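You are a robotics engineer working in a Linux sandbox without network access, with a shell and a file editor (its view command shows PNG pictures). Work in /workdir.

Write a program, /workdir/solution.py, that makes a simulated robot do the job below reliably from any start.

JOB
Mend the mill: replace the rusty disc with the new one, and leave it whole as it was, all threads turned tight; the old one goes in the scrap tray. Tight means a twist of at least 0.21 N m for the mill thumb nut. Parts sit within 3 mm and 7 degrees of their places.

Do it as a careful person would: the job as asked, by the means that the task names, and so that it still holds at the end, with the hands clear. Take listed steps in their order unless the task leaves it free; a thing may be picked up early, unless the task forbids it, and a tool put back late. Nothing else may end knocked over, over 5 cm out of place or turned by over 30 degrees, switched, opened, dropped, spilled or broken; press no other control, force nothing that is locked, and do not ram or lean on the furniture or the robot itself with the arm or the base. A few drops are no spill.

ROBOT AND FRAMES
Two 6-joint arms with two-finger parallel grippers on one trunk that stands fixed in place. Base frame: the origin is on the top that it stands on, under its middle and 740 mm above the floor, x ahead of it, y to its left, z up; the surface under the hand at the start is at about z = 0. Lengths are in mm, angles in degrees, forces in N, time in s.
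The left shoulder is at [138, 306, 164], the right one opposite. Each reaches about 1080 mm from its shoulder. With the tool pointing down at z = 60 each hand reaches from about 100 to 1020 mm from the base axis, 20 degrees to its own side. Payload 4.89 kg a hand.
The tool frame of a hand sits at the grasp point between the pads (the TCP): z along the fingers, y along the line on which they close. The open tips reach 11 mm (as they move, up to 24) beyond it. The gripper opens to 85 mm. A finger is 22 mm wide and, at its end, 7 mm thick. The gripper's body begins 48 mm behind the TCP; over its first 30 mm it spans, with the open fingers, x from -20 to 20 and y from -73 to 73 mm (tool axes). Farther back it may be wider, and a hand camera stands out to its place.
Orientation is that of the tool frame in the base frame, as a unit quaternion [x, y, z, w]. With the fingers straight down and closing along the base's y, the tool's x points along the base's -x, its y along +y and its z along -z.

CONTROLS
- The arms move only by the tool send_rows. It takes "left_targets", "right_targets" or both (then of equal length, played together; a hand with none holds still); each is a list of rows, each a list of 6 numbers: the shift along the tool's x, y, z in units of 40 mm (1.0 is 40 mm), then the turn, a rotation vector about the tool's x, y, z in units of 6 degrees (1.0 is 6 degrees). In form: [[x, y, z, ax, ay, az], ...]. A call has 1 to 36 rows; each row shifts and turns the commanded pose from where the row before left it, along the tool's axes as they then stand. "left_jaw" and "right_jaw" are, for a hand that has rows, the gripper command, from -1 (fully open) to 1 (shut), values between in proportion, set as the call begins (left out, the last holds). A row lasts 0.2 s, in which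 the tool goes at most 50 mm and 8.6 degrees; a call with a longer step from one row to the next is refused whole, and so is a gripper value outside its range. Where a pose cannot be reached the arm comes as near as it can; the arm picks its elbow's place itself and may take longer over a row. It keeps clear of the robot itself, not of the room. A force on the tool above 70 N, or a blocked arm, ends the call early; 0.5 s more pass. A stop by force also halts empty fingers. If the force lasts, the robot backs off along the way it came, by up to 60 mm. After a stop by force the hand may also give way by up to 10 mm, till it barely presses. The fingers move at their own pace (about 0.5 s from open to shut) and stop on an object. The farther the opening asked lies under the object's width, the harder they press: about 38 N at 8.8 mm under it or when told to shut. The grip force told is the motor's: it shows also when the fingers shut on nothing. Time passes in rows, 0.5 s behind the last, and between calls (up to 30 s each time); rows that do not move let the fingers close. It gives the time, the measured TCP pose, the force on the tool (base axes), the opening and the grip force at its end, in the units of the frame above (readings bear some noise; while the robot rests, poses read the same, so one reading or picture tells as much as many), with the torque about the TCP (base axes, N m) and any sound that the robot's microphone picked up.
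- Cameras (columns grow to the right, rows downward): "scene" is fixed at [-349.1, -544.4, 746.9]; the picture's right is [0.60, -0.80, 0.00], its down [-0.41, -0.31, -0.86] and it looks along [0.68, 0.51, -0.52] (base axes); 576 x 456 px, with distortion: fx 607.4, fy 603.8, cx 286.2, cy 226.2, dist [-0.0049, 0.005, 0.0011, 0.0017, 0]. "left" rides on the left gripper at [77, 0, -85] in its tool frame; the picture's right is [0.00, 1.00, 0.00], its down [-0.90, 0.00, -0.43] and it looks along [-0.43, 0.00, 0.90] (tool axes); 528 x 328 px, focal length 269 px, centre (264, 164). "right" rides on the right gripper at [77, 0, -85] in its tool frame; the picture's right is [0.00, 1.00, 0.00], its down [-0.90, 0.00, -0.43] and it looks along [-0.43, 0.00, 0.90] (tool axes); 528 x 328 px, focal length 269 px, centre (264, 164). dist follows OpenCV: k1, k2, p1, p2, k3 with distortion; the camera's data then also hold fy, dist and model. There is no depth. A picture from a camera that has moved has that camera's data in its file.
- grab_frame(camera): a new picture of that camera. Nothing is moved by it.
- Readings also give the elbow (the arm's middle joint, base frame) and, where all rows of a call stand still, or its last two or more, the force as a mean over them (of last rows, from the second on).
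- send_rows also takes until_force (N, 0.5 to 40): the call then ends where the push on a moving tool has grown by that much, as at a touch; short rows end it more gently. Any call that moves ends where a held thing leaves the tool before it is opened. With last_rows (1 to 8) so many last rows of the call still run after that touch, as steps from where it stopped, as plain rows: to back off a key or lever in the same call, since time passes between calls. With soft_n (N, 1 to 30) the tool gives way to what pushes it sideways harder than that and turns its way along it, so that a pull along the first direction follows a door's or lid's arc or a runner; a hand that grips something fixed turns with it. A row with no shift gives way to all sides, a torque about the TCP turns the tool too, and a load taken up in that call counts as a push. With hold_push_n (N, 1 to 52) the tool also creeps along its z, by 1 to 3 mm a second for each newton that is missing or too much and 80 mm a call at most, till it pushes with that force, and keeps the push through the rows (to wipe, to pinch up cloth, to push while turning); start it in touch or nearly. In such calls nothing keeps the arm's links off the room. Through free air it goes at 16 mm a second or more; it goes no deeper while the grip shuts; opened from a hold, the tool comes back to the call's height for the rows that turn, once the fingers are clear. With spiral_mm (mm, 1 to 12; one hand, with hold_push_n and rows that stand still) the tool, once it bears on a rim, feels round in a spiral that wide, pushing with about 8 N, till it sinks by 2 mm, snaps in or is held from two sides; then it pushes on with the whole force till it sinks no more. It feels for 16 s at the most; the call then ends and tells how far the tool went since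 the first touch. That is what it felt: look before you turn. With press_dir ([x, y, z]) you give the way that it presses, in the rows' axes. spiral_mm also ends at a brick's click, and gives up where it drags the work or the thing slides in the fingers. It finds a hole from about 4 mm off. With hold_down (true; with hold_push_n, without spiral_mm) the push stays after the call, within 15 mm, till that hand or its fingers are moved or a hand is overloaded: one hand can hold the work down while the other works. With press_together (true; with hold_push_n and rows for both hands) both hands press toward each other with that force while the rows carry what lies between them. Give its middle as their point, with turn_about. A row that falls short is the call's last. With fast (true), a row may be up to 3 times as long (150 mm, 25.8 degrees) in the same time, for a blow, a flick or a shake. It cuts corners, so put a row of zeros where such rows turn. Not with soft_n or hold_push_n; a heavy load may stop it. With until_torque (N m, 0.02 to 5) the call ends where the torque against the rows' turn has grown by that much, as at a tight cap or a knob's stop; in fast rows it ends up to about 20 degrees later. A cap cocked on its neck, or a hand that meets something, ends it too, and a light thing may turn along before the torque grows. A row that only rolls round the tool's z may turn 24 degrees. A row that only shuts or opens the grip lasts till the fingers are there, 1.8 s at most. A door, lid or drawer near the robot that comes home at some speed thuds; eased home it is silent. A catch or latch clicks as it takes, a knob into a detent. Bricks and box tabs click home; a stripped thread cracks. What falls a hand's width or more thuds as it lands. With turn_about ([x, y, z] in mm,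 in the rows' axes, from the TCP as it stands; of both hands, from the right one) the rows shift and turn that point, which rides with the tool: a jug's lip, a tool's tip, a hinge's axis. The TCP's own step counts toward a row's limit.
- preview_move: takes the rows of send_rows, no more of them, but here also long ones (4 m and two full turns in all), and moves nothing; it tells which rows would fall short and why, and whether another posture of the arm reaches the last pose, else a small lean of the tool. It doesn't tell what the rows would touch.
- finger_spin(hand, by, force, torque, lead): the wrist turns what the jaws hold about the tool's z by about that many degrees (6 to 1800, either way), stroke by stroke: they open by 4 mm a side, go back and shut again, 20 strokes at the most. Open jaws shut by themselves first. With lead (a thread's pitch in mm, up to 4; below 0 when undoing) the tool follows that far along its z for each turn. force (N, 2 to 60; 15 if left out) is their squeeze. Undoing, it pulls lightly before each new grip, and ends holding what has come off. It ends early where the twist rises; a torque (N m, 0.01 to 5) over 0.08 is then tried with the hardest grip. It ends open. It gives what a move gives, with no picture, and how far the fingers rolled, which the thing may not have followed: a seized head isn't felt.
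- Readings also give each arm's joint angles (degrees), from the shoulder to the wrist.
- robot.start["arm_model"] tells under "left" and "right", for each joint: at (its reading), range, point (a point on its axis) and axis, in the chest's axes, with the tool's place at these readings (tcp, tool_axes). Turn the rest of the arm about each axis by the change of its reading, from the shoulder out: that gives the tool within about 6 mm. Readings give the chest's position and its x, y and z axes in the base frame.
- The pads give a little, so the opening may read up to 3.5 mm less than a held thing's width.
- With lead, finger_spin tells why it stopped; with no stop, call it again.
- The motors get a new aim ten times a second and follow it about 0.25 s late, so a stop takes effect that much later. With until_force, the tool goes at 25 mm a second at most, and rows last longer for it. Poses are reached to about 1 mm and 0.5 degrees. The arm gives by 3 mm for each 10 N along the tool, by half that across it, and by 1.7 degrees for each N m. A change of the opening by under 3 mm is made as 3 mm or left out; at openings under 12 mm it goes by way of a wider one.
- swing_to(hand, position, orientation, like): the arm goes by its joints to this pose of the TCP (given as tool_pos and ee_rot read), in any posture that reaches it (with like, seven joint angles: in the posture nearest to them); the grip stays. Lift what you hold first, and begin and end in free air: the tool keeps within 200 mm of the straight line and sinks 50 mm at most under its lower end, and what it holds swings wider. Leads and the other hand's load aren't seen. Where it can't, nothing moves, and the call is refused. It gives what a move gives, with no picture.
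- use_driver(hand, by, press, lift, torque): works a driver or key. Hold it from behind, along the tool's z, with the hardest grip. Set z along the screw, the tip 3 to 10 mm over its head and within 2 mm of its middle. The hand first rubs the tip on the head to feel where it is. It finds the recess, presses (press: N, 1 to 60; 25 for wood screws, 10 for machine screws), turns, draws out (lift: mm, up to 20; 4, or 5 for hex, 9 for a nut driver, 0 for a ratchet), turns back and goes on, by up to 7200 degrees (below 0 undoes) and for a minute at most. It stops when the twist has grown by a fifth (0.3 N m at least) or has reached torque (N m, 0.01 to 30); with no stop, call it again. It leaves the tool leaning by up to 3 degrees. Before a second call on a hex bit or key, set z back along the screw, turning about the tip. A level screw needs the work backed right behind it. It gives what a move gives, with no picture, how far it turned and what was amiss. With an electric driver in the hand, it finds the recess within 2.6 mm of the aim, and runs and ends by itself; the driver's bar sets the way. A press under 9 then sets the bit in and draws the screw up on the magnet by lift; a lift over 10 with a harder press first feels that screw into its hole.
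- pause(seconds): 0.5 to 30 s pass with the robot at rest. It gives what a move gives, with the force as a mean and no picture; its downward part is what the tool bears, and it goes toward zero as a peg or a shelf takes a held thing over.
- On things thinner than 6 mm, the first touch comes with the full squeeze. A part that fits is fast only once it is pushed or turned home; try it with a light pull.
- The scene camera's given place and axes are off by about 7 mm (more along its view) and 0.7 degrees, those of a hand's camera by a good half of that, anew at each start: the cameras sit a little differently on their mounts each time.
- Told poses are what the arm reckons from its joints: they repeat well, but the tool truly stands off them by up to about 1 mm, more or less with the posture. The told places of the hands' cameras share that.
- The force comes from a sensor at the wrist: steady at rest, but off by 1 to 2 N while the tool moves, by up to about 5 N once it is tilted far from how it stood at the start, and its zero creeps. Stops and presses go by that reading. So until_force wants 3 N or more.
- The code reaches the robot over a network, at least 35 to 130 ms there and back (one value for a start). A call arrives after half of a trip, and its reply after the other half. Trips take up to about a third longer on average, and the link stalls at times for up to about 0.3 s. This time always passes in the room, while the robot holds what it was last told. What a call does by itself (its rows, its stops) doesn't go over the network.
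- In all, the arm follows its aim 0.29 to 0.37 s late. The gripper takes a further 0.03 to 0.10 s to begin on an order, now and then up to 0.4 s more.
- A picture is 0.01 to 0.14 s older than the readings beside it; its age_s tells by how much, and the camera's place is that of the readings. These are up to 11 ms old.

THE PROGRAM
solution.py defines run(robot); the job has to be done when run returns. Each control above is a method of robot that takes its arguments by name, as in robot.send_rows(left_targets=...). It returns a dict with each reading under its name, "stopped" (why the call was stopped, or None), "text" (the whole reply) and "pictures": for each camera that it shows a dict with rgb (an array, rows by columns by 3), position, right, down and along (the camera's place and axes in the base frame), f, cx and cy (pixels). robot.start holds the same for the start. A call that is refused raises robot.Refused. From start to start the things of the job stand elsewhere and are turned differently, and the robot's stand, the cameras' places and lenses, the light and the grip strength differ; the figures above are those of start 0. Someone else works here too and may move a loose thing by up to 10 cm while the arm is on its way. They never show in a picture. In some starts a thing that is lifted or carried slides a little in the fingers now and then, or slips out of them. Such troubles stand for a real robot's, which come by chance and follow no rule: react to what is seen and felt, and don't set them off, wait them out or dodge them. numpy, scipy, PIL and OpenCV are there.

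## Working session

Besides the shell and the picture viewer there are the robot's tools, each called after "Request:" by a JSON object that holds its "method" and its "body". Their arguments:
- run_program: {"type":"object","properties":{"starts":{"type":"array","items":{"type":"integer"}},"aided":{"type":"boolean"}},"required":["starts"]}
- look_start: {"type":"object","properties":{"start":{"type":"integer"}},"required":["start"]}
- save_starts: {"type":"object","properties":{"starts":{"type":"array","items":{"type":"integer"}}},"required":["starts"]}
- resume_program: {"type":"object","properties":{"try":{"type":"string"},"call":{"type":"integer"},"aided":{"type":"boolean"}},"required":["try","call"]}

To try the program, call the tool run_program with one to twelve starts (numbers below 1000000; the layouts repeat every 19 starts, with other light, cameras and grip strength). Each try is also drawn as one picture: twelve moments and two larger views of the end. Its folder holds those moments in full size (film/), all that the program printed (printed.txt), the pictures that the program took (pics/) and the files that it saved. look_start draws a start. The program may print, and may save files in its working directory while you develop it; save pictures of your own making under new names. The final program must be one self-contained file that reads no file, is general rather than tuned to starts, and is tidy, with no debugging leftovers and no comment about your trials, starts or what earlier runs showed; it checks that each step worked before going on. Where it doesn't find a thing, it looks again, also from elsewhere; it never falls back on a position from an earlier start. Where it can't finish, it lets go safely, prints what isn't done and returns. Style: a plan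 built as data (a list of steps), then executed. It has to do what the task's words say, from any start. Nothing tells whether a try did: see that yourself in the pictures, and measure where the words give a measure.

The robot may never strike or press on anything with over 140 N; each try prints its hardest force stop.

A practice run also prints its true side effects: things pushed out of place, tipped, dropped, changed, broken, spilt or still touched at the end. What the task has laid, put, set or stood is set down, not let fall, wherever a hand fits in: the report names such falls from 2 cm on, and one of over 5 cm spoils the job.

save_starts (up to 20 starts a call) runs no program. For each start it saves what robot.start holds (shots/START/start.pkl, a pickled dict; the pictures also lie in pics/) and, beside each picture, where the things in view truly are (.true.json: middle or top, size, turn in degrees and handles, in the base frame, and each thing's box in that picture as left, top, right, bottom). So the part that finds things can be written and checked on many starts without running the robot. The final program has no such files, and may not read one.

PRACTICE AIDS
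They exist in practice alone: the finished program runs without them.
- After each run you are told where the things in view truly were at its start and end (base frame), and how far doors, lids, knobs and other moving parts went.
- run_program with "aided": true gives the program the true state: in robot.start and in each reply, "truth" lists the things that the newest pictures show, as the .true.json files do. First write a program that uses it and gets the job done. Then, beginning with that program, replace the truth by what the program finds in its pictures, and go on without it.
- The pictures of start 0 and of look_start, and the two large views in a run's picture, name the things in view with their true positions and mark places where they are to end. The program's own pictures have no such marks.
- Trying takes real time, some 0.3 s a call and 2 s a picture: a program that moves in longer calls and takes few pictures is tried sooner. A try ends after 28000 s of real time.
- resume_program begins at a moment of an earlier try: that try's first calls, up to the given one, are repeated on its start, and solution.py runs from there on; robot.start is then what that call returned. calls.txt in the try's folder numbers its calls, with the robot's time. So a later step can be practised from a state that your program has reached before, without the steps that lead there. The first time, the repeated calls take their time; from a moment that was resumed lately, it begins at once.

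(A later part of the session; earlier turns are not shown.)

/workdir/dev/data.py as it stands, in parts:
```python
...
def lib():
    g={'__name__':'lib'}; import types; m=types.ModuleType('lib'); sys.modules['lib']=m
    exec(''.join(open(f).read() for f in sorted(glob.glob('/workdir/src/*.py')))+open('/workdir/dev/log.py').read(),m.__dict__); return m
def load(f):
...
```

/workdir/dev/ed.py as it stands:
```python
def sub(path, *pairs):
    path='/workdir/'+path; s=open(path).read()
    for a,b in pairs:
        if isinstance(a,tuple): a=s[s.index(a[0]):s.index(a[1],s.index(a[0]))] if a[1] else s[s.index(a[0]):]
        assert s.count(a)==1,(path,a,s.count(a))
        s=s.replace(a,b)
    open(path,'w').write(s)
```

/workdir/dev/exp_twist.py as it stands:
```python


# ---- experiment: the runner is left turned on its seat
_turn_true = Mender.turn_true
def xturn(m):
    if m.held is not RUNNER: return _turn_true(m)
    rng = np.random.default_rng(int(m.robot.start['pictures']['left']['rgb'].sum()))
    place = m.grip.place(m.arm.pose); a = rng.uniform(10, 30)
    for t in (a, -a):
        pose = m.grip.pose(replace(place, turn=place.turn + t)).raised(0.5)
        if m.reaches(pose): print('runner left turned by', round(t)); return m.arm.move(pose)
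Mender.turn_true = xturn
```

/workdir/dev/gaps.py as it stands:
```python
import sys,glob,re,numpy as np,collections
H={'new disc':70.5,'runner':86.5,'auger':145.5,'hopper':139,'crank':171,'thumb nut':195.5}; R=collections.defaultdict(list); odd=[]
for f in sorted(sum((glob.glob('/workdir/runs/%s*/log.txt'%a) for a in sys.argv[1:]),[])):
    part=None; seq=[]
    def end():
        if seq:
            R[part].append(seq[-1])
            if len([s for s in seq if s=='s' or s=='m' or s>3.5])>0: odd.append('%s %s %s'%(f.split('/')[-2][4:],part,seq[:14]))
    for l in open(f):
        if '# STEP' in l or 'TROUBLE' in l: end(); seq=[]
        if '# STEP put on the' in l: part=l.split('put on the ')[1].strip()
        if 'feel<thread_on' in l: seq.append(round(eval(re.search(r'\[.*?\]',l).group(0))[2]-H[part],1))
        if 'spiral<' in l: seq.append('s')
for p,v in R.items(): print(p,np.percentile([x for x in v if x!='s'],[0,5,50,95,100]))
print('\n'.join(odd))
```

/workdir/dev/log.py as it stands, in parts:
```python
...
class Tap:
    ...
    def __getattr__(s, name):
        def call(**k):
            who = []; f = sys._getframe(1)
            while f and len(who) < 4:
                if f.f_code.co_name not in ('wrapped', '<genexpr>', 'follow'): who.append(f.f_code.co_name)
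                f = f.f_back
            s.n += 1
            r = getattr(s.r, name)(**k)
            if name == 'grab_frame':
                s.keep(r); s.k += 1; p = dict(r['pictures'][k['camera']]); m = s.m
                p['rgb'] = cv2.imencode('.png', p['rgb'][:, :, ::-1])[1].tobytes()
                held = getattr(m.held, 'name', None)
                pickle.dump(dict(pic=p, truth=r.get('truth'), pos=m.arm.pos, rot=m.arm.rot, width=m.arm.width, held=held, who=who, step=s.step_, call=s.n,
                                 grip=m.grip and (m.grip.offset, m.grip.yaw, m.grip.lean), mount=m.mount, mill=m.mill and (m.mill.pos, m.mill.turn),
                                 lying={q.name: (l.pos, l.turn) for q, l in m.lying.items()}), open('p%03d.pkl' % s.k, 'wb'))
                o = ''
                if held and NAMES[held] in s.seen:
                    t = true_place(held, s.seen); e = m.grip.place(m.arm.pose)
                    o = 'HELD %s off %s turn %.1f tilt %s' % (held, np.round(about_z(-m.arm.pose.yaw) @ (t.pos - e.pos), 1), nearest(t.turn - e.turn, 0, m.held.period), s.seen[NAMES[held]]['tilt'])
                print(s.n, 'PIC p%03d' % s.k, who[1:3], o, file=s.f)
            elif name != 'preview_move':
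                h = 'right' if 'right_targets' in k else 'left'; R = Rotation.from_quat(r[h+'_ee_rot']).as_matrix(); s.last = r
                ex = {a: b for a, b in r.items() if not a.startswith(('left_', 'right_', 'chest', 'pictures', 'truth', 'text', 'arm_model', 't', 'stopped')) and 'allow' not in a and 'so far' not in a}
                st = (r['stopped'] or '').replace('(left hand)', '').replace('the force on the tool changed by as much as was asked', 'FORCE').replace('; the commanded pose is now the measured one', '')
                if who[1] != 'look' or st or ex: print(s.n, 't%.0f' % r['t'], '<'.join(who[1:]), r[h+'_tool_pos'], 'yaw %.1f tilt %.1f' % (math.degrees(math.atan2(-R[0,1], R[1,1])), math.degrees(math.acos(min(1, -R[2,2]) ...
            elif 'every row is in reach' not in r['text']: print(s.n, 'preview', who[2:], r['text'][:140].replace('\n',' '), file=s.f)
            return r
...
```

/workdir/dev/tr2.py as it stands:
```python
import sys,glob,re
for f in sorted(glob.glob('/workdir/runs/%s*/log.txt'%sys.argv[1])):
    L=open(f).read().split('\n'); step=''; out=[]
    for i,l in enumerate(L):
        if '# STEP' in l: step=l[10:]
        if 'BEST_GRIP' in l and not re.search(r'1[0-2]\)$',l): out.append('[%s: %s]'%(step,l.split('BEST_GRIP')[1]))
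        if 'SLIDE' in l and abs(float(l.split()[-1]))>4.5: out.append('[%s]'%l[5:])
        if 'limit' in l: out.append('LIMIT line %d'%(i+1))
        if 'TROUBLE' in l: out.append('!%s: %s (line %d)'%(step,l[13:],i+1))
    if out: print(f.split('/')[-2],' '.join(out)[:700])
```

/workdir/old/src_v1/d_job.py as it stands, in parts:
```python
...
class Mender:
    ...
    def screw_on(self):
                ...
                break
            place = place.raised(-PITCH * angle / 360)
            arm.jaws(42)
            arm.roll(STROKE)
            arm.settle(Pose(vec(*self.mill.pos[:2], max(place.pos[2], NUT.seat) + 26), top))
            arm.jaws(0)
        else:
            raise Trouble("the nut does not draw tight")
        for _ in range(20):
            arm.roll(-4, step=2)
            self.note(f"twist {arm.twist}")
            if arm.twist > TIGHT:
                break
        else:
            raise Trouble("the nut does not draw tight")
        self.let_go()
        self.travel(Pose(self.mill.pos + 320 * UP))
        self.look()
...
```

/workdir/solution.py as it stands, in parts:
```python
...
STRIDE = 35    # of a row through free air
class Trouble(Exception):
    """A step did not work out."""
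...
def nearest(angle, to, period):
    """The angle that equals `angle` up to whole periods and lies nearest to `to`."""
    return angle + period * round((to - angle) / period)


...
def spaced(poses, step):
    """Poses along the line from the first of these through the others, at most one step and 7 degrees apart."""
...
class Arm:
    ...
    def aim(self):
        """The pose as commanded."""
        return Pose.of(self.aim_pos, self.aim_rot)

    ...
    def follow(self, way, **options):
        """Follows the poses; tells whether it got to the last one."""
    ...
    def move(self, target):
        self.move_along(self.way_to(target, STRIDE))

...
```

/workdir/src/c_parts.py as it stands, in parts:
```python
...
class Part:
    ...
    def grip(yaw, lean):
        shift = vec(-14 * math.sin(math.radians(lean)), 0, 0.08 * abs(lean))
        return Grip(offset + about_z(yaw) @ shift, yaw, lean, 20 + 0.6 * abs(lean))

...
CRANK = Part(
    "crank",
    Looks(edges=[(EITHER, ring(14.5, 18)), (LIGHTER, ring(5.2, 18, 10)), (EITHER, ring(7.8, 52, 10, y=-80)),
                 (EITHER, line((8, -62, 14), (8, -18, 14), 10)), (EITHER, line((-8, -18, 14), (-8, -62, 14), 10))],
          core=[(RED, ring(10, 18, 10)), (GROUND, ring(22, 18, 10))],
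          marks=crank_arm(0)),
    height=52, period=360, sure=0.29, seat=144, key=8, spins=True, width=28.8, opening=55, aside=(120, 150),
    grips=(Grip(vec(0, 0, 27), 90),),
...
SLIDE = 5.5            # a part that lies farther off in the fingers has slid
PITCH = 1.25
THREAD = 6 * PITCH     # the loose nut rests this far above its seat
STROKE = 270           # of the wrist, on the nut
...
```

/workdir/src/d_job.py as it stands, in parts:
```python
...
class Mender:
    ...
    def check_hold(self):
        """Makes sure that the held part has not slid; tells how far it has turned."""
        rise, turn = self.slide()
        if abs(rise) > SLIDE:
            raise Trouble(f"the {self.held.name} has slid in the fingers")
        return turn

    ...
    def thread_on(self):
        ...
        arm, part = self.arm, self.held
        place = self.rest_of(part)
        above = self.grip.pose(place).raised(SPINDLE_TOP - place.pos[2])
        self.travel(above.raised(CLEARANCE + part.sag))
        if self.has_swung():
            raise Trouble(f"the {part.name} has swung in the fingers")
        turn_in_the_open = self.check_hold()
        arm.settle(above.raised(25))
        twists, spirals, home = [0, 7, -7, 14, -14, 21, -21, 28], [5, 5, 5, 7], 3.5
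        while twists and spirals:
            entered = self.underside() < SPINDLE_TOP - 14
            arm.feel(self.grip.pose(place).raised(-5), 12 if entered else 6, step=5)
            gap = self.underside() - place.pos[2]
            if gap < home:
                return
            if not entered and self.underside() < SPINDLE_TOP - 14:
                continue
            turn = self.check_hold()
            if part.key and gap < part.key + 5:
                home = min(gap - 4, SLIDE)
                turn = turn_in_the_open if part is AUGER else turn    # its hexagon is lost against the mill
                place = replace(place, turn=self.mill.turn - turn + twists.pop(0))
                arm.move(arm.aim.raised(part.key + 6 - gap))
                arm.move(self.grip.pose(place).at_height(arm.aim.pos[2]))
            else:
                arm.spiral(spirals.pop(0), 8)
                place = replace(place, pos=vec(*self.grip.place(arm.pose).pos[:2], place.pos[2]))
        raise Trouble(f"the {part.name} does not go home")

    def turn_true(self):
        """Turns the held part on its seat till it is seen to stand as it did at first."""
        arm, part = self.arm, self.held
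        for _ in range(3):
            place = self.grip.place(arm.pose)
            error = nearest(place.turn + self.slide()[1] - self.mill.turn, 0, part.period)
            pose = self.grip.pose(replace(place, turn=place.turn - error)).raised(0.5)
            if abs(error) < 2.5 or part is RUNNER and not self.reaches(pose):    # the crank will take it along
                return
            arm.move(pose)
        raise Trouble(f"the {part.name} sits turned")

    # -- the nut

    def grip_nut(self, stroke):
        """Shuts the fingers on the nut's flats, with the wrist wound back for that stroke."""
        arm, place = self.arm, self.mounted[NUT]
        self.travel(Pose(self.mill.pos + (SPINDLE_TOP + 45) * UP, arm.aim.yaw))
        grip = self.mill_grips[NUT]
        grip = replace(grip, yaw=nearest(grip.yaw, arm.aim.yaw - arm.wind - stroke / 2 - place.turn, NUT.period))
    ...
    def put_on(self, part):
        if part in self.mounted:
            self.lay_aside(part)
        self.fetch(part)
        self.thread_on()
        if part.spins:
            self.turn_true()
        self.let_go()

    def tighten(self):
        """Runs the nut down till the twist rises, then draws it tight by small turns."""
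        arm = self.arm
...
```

```bash
cd /workdir; cat > /tmp/e5.py <<'EOF'
import sys; sys.path.insert(0,'/workdir/dev')
from ed import sub
sub('src/d_job.py',
("""        for _ in range(3):
            place = self.grip.place(arm.pose)
""","""        for tolerance in (1.5, 2, 2.5, 3):
            place = self.grip.place(arm.pose)
"""),
("if abs(error) < 2.5 or part","if abs(error) < tolerance or part"),
("""        raise Trouble(f"the {part.name} sits turned")
""","""        raise Trouble(f"the {part.name} sits turned")

    def rock_crank(self):
        \"\"\"Rocks the seated crank so that the runner and then the auger are left in the middle of their play.\"\"\"
        arm, middle = self.arm, self.arm.aim
        for swing in (CRANK_PLAY + AUGER_PLAY, -CRANK_PLAY - AUGER_PLAY, CRANK_PLAY):
            arm.follow(spaced([arm.aim, replace(middle, yaw=nearest(middle.yaw + swing, arm.aim.yaw, 360))], STRIDE))
        arm.move(middle)
"""),
("""            self.turn_true()
""","""            self.turn_true()
        if part is CRANK:
            self.rock_crank()
            self.turn_true()
"""))
sub('src/c_parts.py',("PITCH = 1.25\n","""CRANK_PLAY = 4         # of the crank on the auger's hexagon, to either side
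AUGER_PLAY = 6         # of the auger on the runner's
PITCH = 1.25
"""))
sub('dev/log.py',("'w', r[h+'_width'], st","'w', r[h+'_width'], 'j', r[h+'_joint angles'][-1], st"))
EOF
python3 /tmp/e5.py; sed -i 's/a = rng.uniform(10, 30)/a = rng.uniform(10, 30) * rng.choice([-1, 1])/' dev/exp_twist.py; cat src/*.py dev/log.py dev/exp_twist.py > solution.py; python3 dev/tr2.py 040;  python3 dev/gaps.py 040
```

```text
040_start143 [SLIDE crank turn 0 rise -5.1]
040_start145 [put on the new disc:  (-90, 33, '', 232, 9)] !put on the crank: the part slipped out of the fingers (line 316) !put on the crank: the part slipped out of the fingers (line 343) !put on the crank: the part slipped out of the fingers (line 370) !put on the crank: the fingers did not get the crank (line 425) !put on the thumb nut: the part slipped out of the fingers (line 509)
new disc [-0.5  -0.45  0.    0.55  0.6 ]
runner [-0.8  -0.7  -0.2   0.65  0.8 ]
auger [-2.1   -1.85  -0.7   -0.425 -0.4  ]
hopper [-0.5  -0.45 -0.05  0.4   0.5 ]
crank [-2.3  -2.2  -1.15 -0.45 -0.4 ]
thumb nut [-0.9   -0.825 -0.45   0.6    0.7  ]
start142 auger [5.4, 5.3, 5.2, 4.6, 5.1, -1.1]
start142 crank [6.0, 6.0, 5.9, -0.4]
start143 auger [5.8, 5.8, 5.5, -0.4]
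start143 crank [22.6, 's', -0.6]
start144 new disc [114.8, -0.3]
start144 auger [13.7, 6.1, 5.6, -0.7]
start144 crank [5.9, 5.9, 5.3, -0.6]
start145 runner [85.0, 84.8, 's', 0.2]
start145 auger [18.1, 17.0, 's', 4.7, 4.6, 4.1, 4.6, -2.1]
start145 crank [6.9, 5.4, 7.1, 4.0, 4.5, -2.3]
start146 new disc [18.9, 0.2]
start146 auger [6.3, 6.0, 5.9, 5.6, 6.0, -0.7]
start146 crank [5.8, 5.6, 5.4, 4.5, 4.6, -1.7]
start147 auger [6.8, 6.6, 6.8, 6.2, 6.2, 5.7, 5.8, -0.5]
start147 crank [6.4, 6.1, 5.7, 4.8, 5.0, 3.6, 4.6, -1.9]
```

Request:
{"method": "run_program", "body": {"starts": [148,154,155,156,151,152], "aided": true}}

```text
start 148: the program ran to its end; ended at 830 s after 520 calls; force stops 0; side effects: none; picture: runs/041_start148/film.png
truly, at the start (base frame, mm): new disc middle [230.0, -221.0, 8.0], turned -101.0 degrees; mill runner middle [220.0, -60.0, 74.0], turned -90.0 degrees; feed auger middle [220.0, -60.0, 115.0], turned -90.0 degrees; corn hopper middle [220.0, -60.0, 89.0], turned -90.0 degrees; mill crank middle [220.0, -100.0, 170.0], turned -90.0 degrees; mill thumb nut middle [220.0, -60.0, 171.0], turned -90.0 degrees; scrap top [280.0, 240.0, 4.0], turned -90.0 degrees; corn mill leaflet middle [406.0, -337.0, 133.0], turned -88.0 degrees
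truly, at the end (base frame, mm): new disc middle [220.0, -60.0, 54.0], turned -90.0 degrees; mill runner middle [220.0, -60.0, 74.0], turned -91.0 degrees; feed auger middle [220.0, -60.0, 115.0], turned -90.0 degrees; corn hopper middle [220.0, -59.0, 89.0], turned -90.0 degrees; mill crank middle [220.0, -99.0, 170.0], turned -90.0 degrees; mill thumb nut middle [220.0, -60.0, 171.0], turned 139.0 degrees; rusty disc middle [283.0, 240.0, 12.0], turned -175.0 degrees; scrap top [280.0, 240.0, 4.0], turned -90.0 degrees; scrap tray middle [280.0, 240.0, 13.0], turned -90.0 degrees
Could not put on the new disc: the part slipped out of the fingers.
runner left turned by -15
The mill is mended.

start 154: the program ran to its end; ended at 747 s after 466 calls; force stops 0; side effects: none; picture: runs/041_start154/film.png
truly, at the start (base frame, mm): new disc middle [271.0, -240.0, 8.0], turned -38.0 degrees; mill runner middle [270.0, -110.0, 74.0], turned -90.0 degrees; feed auger middle [270.0, -110.0, 115.0], turned -90.0 degrees; corn hopper middle [270.0, -110.0, 89.0], turned -90.0 degrees; mill crank middle [270.0, -150.0, 170.0], turned -90.0 degrees; mill thumb nut middle [270.0, -110.0, 171.0], turned -90.0 degrees; corn mill leaflet middle [484.0, -380.0, 133.0], turned -91.0 degrees
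truly, at the end (base frame, mm): new disc middle [270.0, -110.0, 54.0], turned -90.0 degrees; mill runner middle [270.0, -109.0, 74.0], turned -89.0 degrees; feed auger middle [270.0, -109.0, 115.0], turned -92.0 degrees; corn hopper middle [270.0, -109.0, 89.0], turned -90.0 degrees; mill crank middle [270.0, -149.0, 170.0], turned -91.0 degrees; mill thumb nut middle [270.0, -110.0, 171.0], turned 163.0 degrees; rusty disc middle [331.0, 190.0, 12.0], turned -89.0 degrees; scrap top [330.0, 190.0, 4.0], turned -90.0 degrees; scrap tray middle [330.0, 190.0, 13.0], turned -90.0 degrees
runner left turned by 20
The mill is mended.

start 155: the program ran to its end; ended at 742 s after 488 calls; force stops 0; side effects: none; picture: runs/041_start155/film.png
truly, at the start (base frame, mm): new disc middle [323.0, -214.0, 8.0], turned -131.0 degrees; mill runner middle [220.0, -60.0, 74.0], turned -90.0 degrees; feed auger middle [220.0, -60.0, 115.0], turned -90.0 degrees; corn hopper middle [220.0, -60.0, 89.0], turned -90.0 degrees; mill crank middle [220.0, -100.0, 170.0], turned -90.0 degrees; mill thumb nut middle [220.0, -60.0, 171.0], turned -90.0 degrees; scrap top [280.0, 240.0, 4.0], turned -90.0 degrees; corn mill leaflet middle [506.0, -370.0, 133.0], turned -85.0 degrees
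truly, at the end (base frame, mm): new disc middle [220.0, -60.0, 54.0], turned 90.0 degrees; mill runner middle [220.0, -60.0, 74.0], turned -88.0 degrees; feed auger middle [220.0, -59.0, 115.0], turned -92.0 degrees; corn hopper middle [220.0, -59.0, 89.0], turned -90.0 degrees; mill crank middle [219.0, -99.0, 170.0], turned -91.0 degrees; mill thumb nut middle [220.0, -60.0, 171.0], turned 162.0 degrees; rusty disc middle [279.0, 240.0, 12.0], turned 180.0 degrees; scrap top [280.0, 240.0, 4.0], turned -90.0 degrees; scrap tray middle [280.0, 240.0, 13.0], turned -90.0 degrees
runner left turned by 24
The mill is mended.

start 156: the program ran to its end; ended at 826 s after 562 calls; force stops 0; side effects: none; picture: runs/041_start156/film.png
truly, at the start (base frame, mm): new disc middle [182.0, -217.0, 8.0], turned 33.0 degrees; mill runner middle [220.0, -60.0, 74.0], turned -90.0 degrees; feed auger middle [220.0, -60.0, 115.0], turned -90.0 degrees; corn hopper middle [220.0, -60.0, 89.0], turned -90.0 degrees; mill crank middle [220.0, -100.0, 170.0], turned -90.0 degrees; mill thumb nut middle [220.0, -60.0, 171.0], turned -90.0 degrees; scrap top [280.0, 240.0, 4.0], turned -90.0 degrees; corn mill leaflet middle [452.0, -319.0, 133.0], turned -109.0 degrees
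truly, at the end (base frame, mm): new disc middle [220.0, -60.0, 54.0], turned -91.0 degrees; mill runner middle [220.0, -60.0, 74.0], turned -88.0 degrees; feed auger middle [220.0, -60.0, 115.0], turned -92.0 degrees; corn hopper middle [219.0, -61.0, 89.0], turned -90.0 degrees; mill crank middle [220.0, -99.0, 170.0], turned -91.0 degrees; mill thumb nut middle [220.0, -60.0, 171.0], turned 163.0 degrees; rusty disc middle [280.0, 240.0, 12.0], turned 180.0 degrees; scrap top [280.0, 240.0, 4.0], turned -90.0 degrees; scrap tray middle [280.0, 240.0, 13.0], turned -90.0 degrees
Could not put on the new disc: the part slipped out of the fingers.
runner left turned by 21
Could not put on the auger: the auger does not go home.
The mill is mended.

start 151: the program ran to its end; ended at 730 s after 447 calls; force stops 0; side effects: none; picture: runs/041_start151/film.png
truly, at the start (base frame, mm): new disc middle [338.0, -88.0, 8.0], turned -15.0 degrees; mill runner middle [420.0, 90.0, 74.0], turned -90.0 degrees; feed auger middle [420.0, 90.0, 115.0], turned -90.0 degrees; corn hopper middle [420.0, 90.0, 89.0], turned -90.0 degrees; mill crank middle [420.0, 50.0, 170.0], turned -90.0 degrees; mill thumb nut middle [420.0, 90.0, 171.0], turned -90.0 degrees; scrap top [480.0, 390.0, 4.0], turned -90.0 degrees; corn mill leaflet middle [641.0, -267.0, 133.0], turned -76.0 degrees; scrap tray middle [480.0, 390.0, 13.0], turned -90.0 degrees
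truly, at the end (base frame, mm): new disc middle [420.0, 91.0, 54.0], turned -90.0 degrees; mill runner middle [420.0, 90.0, 74.0], turned -93.0 degrees; feed auger middle [420.0, 90.0, 115.0], turned -92.0 degrees; corn hopper middle [420.0, 89.0, 89.0], turned -90.0 degrees; mill crank middle [419.0, 51.0, 170.0], turned -91.0 degrees; mill thumb nut middle [420.0, 90.0, 171.0], turned 157.0 degrees; rusty disc middle [480.0, 390.0, 12.0], turned -92.0 degrees; scrap top [480.0, 390.0, 4.0], turned -90.0 degrees
runner left turned by -11
Could not put on the hopper: the fingers did not get the hopper.
The mill is mended.

start 152: the program ran to its end; ended at 718 s after 463 calls; force stops 0; side effects: none; picture: runs/041_start152/film.png
truly, at the start (base frame, mm): new disc middle [207.0, -25.0, 8.0], turned -167.0 degrees; mill runner middle [320.0, 90.0, 74.0], turned -90.0 degrees; feed auger middle [320.0, 90.0, 115.0], turned -90.0 degrees; corn hopper middle [320.0, 90.0, 89.0], turned -90.0 degrees; mill crank middle [320.0, 50.0, 170.0], turned -90.0 degrees; mill thumb nut middle [320.0, 90.0, 171.0], turned -90.0 degrees; scrap top [380.0, 390.0, 4.0], turned -90.0 degrees; scrap tray middle [380.0, 390.0, 13.0], turned -90.0 degrees; corn mill leaflet middle [507.0, -264.0, 133.0], turned -102.0 degrees
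truly, at the end (base frame, mm): new disc middle [320.0, 90.0, 54.0], turned 90.0 degrees; mill runner middle [320.0, 90.0, 74.0], turned -93.0 degrees; feed auger middle [320.0, 90.0, 115.0], turned -93.0 degrees; corn hopper middle [321.0, 90.0, 89.0], turned -90.0 degrees; mill crank middle [320.0, 51.0, 170.0], turned -90.0 degrees; mill thumb nut middle [320.0, 90.0, 171.0], turned 163.0 degrees; rusty disc middle [380.0, 392.0, 12.0], turned -90.0 degrees; scrap top [380.0, 390.0, 4.0], turned -90.0 degrees
runner left turned by -16
The mill is mended.
```

```bash
cd /workdir; python3 dev/gaps.py 041; awk '/STEP put on the auger/,/STEP put on the hopper/' runs/041_start156/log.txt | cut -c1-150 | grep -v preview | grep -E 'HELD|feel|TROUBLE|spiral' | head -36; grep -h rock_crank runs/041_start156/log.txt | cut -c1-170; grep -h -o ' j [-0-9.]*' runs/041*/log.txt | sort -k2 -n | sed -n '1p;$p'
```

```text
new disc [-0.4  -0.3   0.2   2.25  2.8 ]
runner [-0.4   -0.3    0.35   2.975  3.3  ]
auger [-2.3  -2.   -1.2   2.76  4.2 ]
hopper [-0.4   -0.375  0.2    0.375  0.4  ]
crank [-1.8   -1.725 -0.95  -0.625 -0.6  ]
thumb nut [-0.5   -0.475 -0.15   0.075  0.1  ]
start148 auger [18.4, 17.7, 's', 5.3, 4.8, 4.9, 4.2, 4.6, 3.7, 4.1, -2.3]
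start148 crank [5.4, 5.2, 5.1, 5.2, 4.6, 4.5, -1.8]
start151 new disc [10.7, 0.0]
start151 runner [114.9, 's', 0.0]
start151 auger [5.0, 4.9, 4.8, 5.0, -1.2]
start152 new disc [114.9, 0.2]
start152 auger [6.2, 5.7, 5.4, 5.3, 4.7, 5.2, -1.3]
start152 crank [5.8, 5.7, 5.6, 5.3, -0.8]
start154 new disc [9.1, 8.8, 0.6]
start154 auger [18.5, 17.4, 's', -0.6]
start154 crank [5.1, 5.1, 5.3, -0.6]
start155 runner [100.7, 84.8, 's', 0.2]
start155 auger [6.7, 6.4, 6.0, 5.5, 5.7, 5.1, 5.6, -0.9]
start155 crank [5.8, 5.5, 5.4, 4.8, 5.2, 3.7, 4.8, -1.5]
start156 auger [19.0, 18.1, 's', 5.7, 5.5, 5.3, 5.3, 4.8, 4.7, 4.1, 4.2]
start156 auger [6.2, 5.7, 5.4, 5.1, 5.3, 4.5, 5.0, -1.3]
start156 crank [6.0, 5.9, 5.1, 4.9, 5.2, -1.1]
294 t462 feel<shut_on<take_from_bench [371.2, 329.3, 67.7] yaw -90.0 tilt 0.2 F [0.0, 0.5, 0.5] T 0.0 w 60.4 j -98.3  
300 PIC p025 ['slide', 'check_hold'] HELD auger off [ 0.6  0.1 -0.3] turn 0.0 tilt 1
302 t477 feel<thread_on<put_on [219.7, -60.0, 164.5] yaw -90.0 tilt 0.0 F [0.2, 0.6, 0.9] T 0.0 w 30.0 j -33.7 stopped in row 23 : FORCE; the commande
303 t478 feel<thread_on<put_on [219.8, -60.1, 163.6] yaw -90.0 tilt 0.0 F [0.2, 0.4, -0.7] T 0.0 w 29.6 j -33.7 stopped in row 3 : FORCE; the commande
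305 PIC p026 ['slide', 'check_hold'] HELD auger off [0.  0.4 0. ] turn -5.0 tilt 1
306 t483 press<spiral<thread_on [219.4, -59.6, 151.2] yaw -90.0 tilt 0.2 F [1.4, 0.9, 0.8] T 0.0 w 29.6 j -33.8 stopped in row 3 : it sank and bears a
307 t484 feel<thread_on<put_on [219.7, -60.1, 151.2] yaw -90.0 tilt 0.2 F [1.5, -0.1, 0.9] T 0.0 w 29.6 j -33.8 stopped in row 3 : FORCE; the commande
309 PIC p027 ['slide', 'check_hold'] HELD auger off [1.  0.3 0.3] turn -6.0 tilt 0
312 t488 feel<thread_on<put_on [219.6, -60.2, 151.0] yaw -91.1 tilt 0.2 F [0.3, 0.2, 0.9] T 0.0 w 29.6 j -34.9 stopped in row 4 : FORCE; the commanded
314 PIC p028 ['slide', 'check_hold'] HELD auger off [0.8 0.4 0.5] turn -5.9 tilt 0
317 t493 feel<thread_on<put_on [219.7, -60.0, 150.8] yaw -83.7 tilt 0.2 F [0.1, 0.2, 0.9] T -0.01 w 29.6 j -27.6 stopped in row 4 : FORCE; the command
319 PIC p029 ['slide', 'check_hold'] HELD auger off [1.1 0.2 0.7] turn -6.3 tilt 0
322 t498 feel<thread_on<put_on [219.8, -60.1, 150.8] yaw -97.7 tilt 0.2 F [0.2, 0.4, 0.6] T -0.01 w 29.6 j -41.5 stopped in row 4 : FORCE; the command
324 PIC p030 ['slide', 'check_hold'] HELD auger off [0.9 0.3 0.7] turn -6.3 tilt 0
327 t502 feel<thread_on<put_on [219.7, -60.5, 150.3] yaw -77.1 tilt 0.2 F [0.4, 0.3, 0.5] T 0.0 w 29.6 j -20.9 stopped in row 4 : FORCE; the commanded
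329 PIC p031 ['slide', 'check_hold'] HELD auger off [0.6 0.5 1.3] turn -6.9 tilt 1
332 t507 feel<thread_on<put_on [219.8, -60.1, 150.2] yaw -104.8 tilt 0.4 F [1.1, -0.5, 0.1] T -0.01 w 29.6 j -48.5 stopped in row 4 : FORCE; the comma
334 PIC p032 ['slide', 'check_hold'] HELD auger off [-0.1  0.2  1.3] turn -7.2 tilt 1
337 t512 feel<thread_on<put_on [219.5, -59.9, 149.6] yaw -69.8 tilt 0.2 F [0.8, -0.2, 0.2] T 0.01 w 29.6 j -13.5 stopped in row 4 : FORCE; the command
339 PIC p033 ['slide', 'check_hold'] HELD auger off [0.3 0.4 0.9] turn -7.2 tilt 1
342 t518 feel<thread_on<put_on [219.9, -60.1, 149.7] yaw -111.8 tilt 0.3 F [0.2, 0.5, 0.6] T -0.01 w 29.6 j -55.6 stopped in row 4 : FORCE; the comman
344 PIC p034 ['slide', 'check_hold'] HELD auger off [-0.1  0.1  1.8] turn -8.2 tilt 1
   # TROUBLE the auger does not go home
350 t528 feel<travel<set_down [219.1, -59.6, 257.2] yaw -62.9 tilt 0.1 F [0.3, -0.3, -1.2] T -0.02 w 29.2 j -6.6  
352 t536 feel<set_down<recover [369.5, 330.4, 66.2] yaw -90.0 tilt 0.4 F [0.9, 0.6, 0.1] T 0.01 w 29.2 j -98.3 stopped in row 17 : FORCE; the commande
365 t549 feel<shut_on<take_from_bench [369.1, 329.8, 67.5] yaw -90.0 tilt 0.2 F [0.7, 0.2, 0.8] T 0.01 w 60.4 j -98.3  
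371 PIC p036 ['slide', 'check_hold'] HELD auger off [ 0.7  0.3 -0.5] turn -24.0 tilt 1
375 t566 feel<thread_on<put_on [219.4, -59.9, 151.7] yaw -90.0 tilt 0.3 F [0.3, 0.3, 0.7] T -0.01 w 28.0 j -33.6 stopped in row 26 : FORCE; the comman
376 t567 feel<thread_on<put_on [219.4, -60.0, 151.2] yaw -90.0 tilt 0.4 F [0.6, -0.5, -0.2] T 0.0 w 27.6 j -33.6 stopped in row 3 : FORCE; the command
378 PIC p037 ['slide', 'check_hold'] HELD auger off [-0.   0.6  0.2] turn -23.0 tilt 1
381 t572 feel<thread_on<put_on [219.7, -59.9, 150.9] yaw -69.9 tilt 0.3 F [0.6, 0.4, -0.6] T 0.0 w 27.6 j -13.8 stopped in row 4 : FORCE; the commande
383 PIC p038 ['slide', 'check_hold'] HELD auger off [0.2 0.2 0.6] turn -23.1 tilt 1
386 t576 feel<thread_on<put_on [219.5, -60.2, 150.6] yaw -63.0 tilt 0.3 F [-0.7, 0.8, 0.9] T 0.0 w 27.6 j -6.8 stopped in row 4 : FORCE; the commanded
388 PIC p039 ['slide', 'check_hold'] HELD auger off [0.  0.5 0.9] turn -23.0 tilt 1
391 t581 feel<thread_on<put_on [219.7, -60.2, 150.8] yaw -76.8 tilt 0.2 F [0.9, 0.4, 0.7] T 0.0 w 27.6 j -20.4 stopped in row 4 : FORCE; the commanded
393 PIC p040 ['slide', 'check_hold'] HELD auger off [-0.1  0.4  0.7] turn -22.2 tilt 1
474 t679 rock_crank<put_on<succeeds [219.7, -60.3, 171.3] yaw 100.0 tilt 0.1 F [0.5, 0.2, -0.8] T -0.02 w 28.8 j 156.2  
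475 t680 rock_crank<put_on<succeeds [219.8, -60.4, 171.0] yaw 80.0 tilt 0.3 F [0.5, 0.3, 0.4] T 0.01 w 28.8 j 136.3  
476 t682 rock_crank<put_on<succeeds [219.7, -60.3, 171.2] yaw 93.8 tilt 0.4 F [0.4, 0.0, -0.7] T -0.01 w 28.8 j 150.2  
477 t682 move_along<move<rock_crank [219.6, -60.2, 170.9] yaw 90.1 tilt 0.2 F [0.2, 0.4, -0.6] T -0.01 w 28.8 j 146.4  
 j -174.1
 j 167.2
```

```bash
cd /workdir; cat > /tmp/e6.py <<'EOF'
import sys; sys.path.insert(0,'/workdir/dev')
from ed import sub
sub('src/d_job.py',
("        while twists and spirals:\n","        for _ in range(20):\n"),
("""            turn = self.check_hold()
            if part.key and gap < part.key + 5:
                home = min(gap - 4, SLIDE)
""","""            turn, on_key = self.check_hold(), part.key and gap < part.key + SLIDE
            if not (twists if on_key else spirals):
                break
            if on_key:
                stops.append(gap)
"""),
("twists, spirals, home = [0, 7, -7, 14, -14, 21, -21, 28], [5, 5, 5, 7], 3.5","twists, spirals, stops = [0, 7, -7, 14, -14, 21, -21, 29], [5, 5, 7], []"),
("            if gap < home:\n","            if gap < (min(min(stops) - 3.5, SLIDE) if stops else 3.5):\n"))
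sub('src/c_parts.py',("seat=144, key=8,","seat=144, key=6,"))
EOF
python3 /tmp/e6.py; cat src/*.py dev/log.py > solution.py; grep -B3 -A3 -h 'j -174' runs/041*/log.txt | cut -c1-200 | head -20; grep -h -E 'feel<thread_on' runs/03[0129]*/log.txt | grep 'w 2[78]' | awk '{print $6}' | tr -d ']' | awk '$1>175 && $1<184 {print $1-171}' | sort -n | tr '\n' ' '
```

```text
205 t339 move_along<move<settle [219.6, -55.3, 70.3] yaw -90.0 tilt 32.9 F [0.4, 0.0, 1.1] T -0.02 w 72.5 j -40.7  {'head pan, tilt': [4.2, 66.6]}
206 t341 jaws<shut_on<take_from_mill [219.6, -55.1, 70.3] yaw -90.1 tilt 32.9 F [0.7, -0.1, 0.6] T 0.04 w 55.9 j -40.7  {'head pan, tilt': [4.2, 66.6]}
208 t348 feel<travel<set_down [219.0, -54.1, 215.1] yaw -90.0 tilt 32.8 F [-0.3, 0.0, -2.3] T 0.0 w 55.9 j -40.8  {'head pan, tilt': [4.2, 66.6]}
209 t352 move_along<travel<set_down [285.4, 239.9, 68.6] yaw 179.6 tilt 32.6 F [-0.3, 0.3, -3.3] T 0.03 w 55.5 j -174.1  {'head pan, tilt': [4.2, 66.6]}
210 t355 feel<set_down<scrap [285.4, 240.1, 33.6] yaw 179.7 tilt 32.7 F [0.0, 0.6, -3.3] T 0.07 w 55.5 j -174.0 stopped in row 15 : FORCE; the commanded pose now lies on the row's line, as far along a
211 t356 move_along<move<let_go [285.6, 240.2, 33.6] yaw 179.7 tilt 32.7 F [-0.4, 0.4, -3.5] T 0.04 w 55.5 j -174.1  {'head pan, tilt': [4.2, 66.6]}
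212 t358 jaws<let_go<set_down [285.7, 240.4, 34.5] yaw 179.7 tilt 32.7 F [-0.3, 0.8, -0.4] T 0.06 w 72.5 j -174.1  {'head pan, tilt': [4.2, 66.6]}
213 t358 move_along<move<let_go [285.8, 240.1, 61.7] yaw 179.7 tilt 32.5 F [-0.5, 0.6, -1.1] T 0.03 w 72.5 j -174.0  {'head pan, tilt': [4.2, 66.6]}
215 t363 move_along<travel<sight [281.5, 240.0, 239.6] yaw -90.0 tilt 0.2 F [0.2, -0.3, 0.0] T 0.01 w 72.5 j -79.1  {'head pan, tilt': [4.2, 66.6]}
216 t364 look<sight<find [281.7, 240.3, 239.5] yaw -90.2 tilt 0.2 F [0.3, -0.3, -0.2] T 0.01 w 72.5 j -79.2  {'head pan, tilt': [4.2, 66.6]}
217 PIC p017 ['sight', 'find'] 
--
207 t328 jaws<shut_on<take_from_mill [219.4, -54.3, 71.0] yaw -89.8 tilt 33.1 F [-0.8, 1.5, -0.1] T -0.04 w 56.1 j -40.6  
209 t335 feel<travel<set_down [219.4, -55.1, 213.1] yaw -89.9 tilt 33.0 F [-0.2, -0.3, -4.3] T -0.05 w 56.1 j -40.5  
210 t339 move_along<travel<set_down [284.5, 239.5, 68.9] yaw 180.0 tilt 33.2 F [0.1, -2.6, -3.4] T -0.24 w 56.1 j -173.5  
211 t343 feel<set_down<scrap [285.0, 239.6, 29.0] yaw 179.9 tilt 33.1 F [-0.7, -2.0, -3.3] T -0.19 w 56.1 j -174.1 stopped in row 16 : FORCE; the commanded pose now lies on the row's line, as far alon
212 t344 move_along<move<let_go [285.0, 239.6, 29.2] yaw 179.9 tilt 33.1 F [-0.4, -1.6, -3.3] T -0.15 w 56.1 j -174.1  
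213 t345 jaws<let_go<set_down [285.0, 239.6, 29.2] yaw 179.9 tilt 33.1 F [-0.3, -1.7, -0.3] T -0.16 w 72.4 j -174.1  
214 t346 move_along<move<let_go [285.5, 239.1, 61.6] yaw 179.9 tilt 33.0 F [-0.2, -1.6, -0.7] T -0.19 w 72.4 j -174.0  
216 t350 move_along<travel<sight [280.5, 238.6, 240.4] yaw -90.0 tilt 0.1 F [0.9, -0.7, 0.2] T -0.01 w 72.4 j -78.7  
5.5 7.5 8 11.2 11.3 11.3 11.4 11.5 11.5 11.6 11.6 11.6 11.7 11.7 11.7 11.7 11.8 11.8 11.8 11.9 11.9 11.9 11.9 11.9 11.9 11.9 12 12 12 12 12 12 12 12 12 12 12.1 12.1 12.1 12.1 12.1 12.2 12.2 12.2 12.2 12.2 12.2 12.2 12.2 12.2 12.2 12.2 12.2 12.2 12.2 12.2 12.3 12.3 12.3 12.3 12.3 12.3 12.3 12.4 12.4 12.4 12.4 12.4 12.4 12.4 12.5 12.5 12.5 12.5 12.5 12.5 12.5 12.5 12.5 12.5 12.5 12.6 12.6 12.6 12.6 12.6 12.6 12.6 12.6 12.6 12.6 12.7 12.7 12.7 12.7 12.7 12.7 12.7 12.7 12.7 12.7 12.7 12.8 12.8 12.8 12.8 12.8 12.8 12.8 12.8 12.8 12.8 12.8 12.8 12.9 12.9 12.9 12.9 12.9 
```

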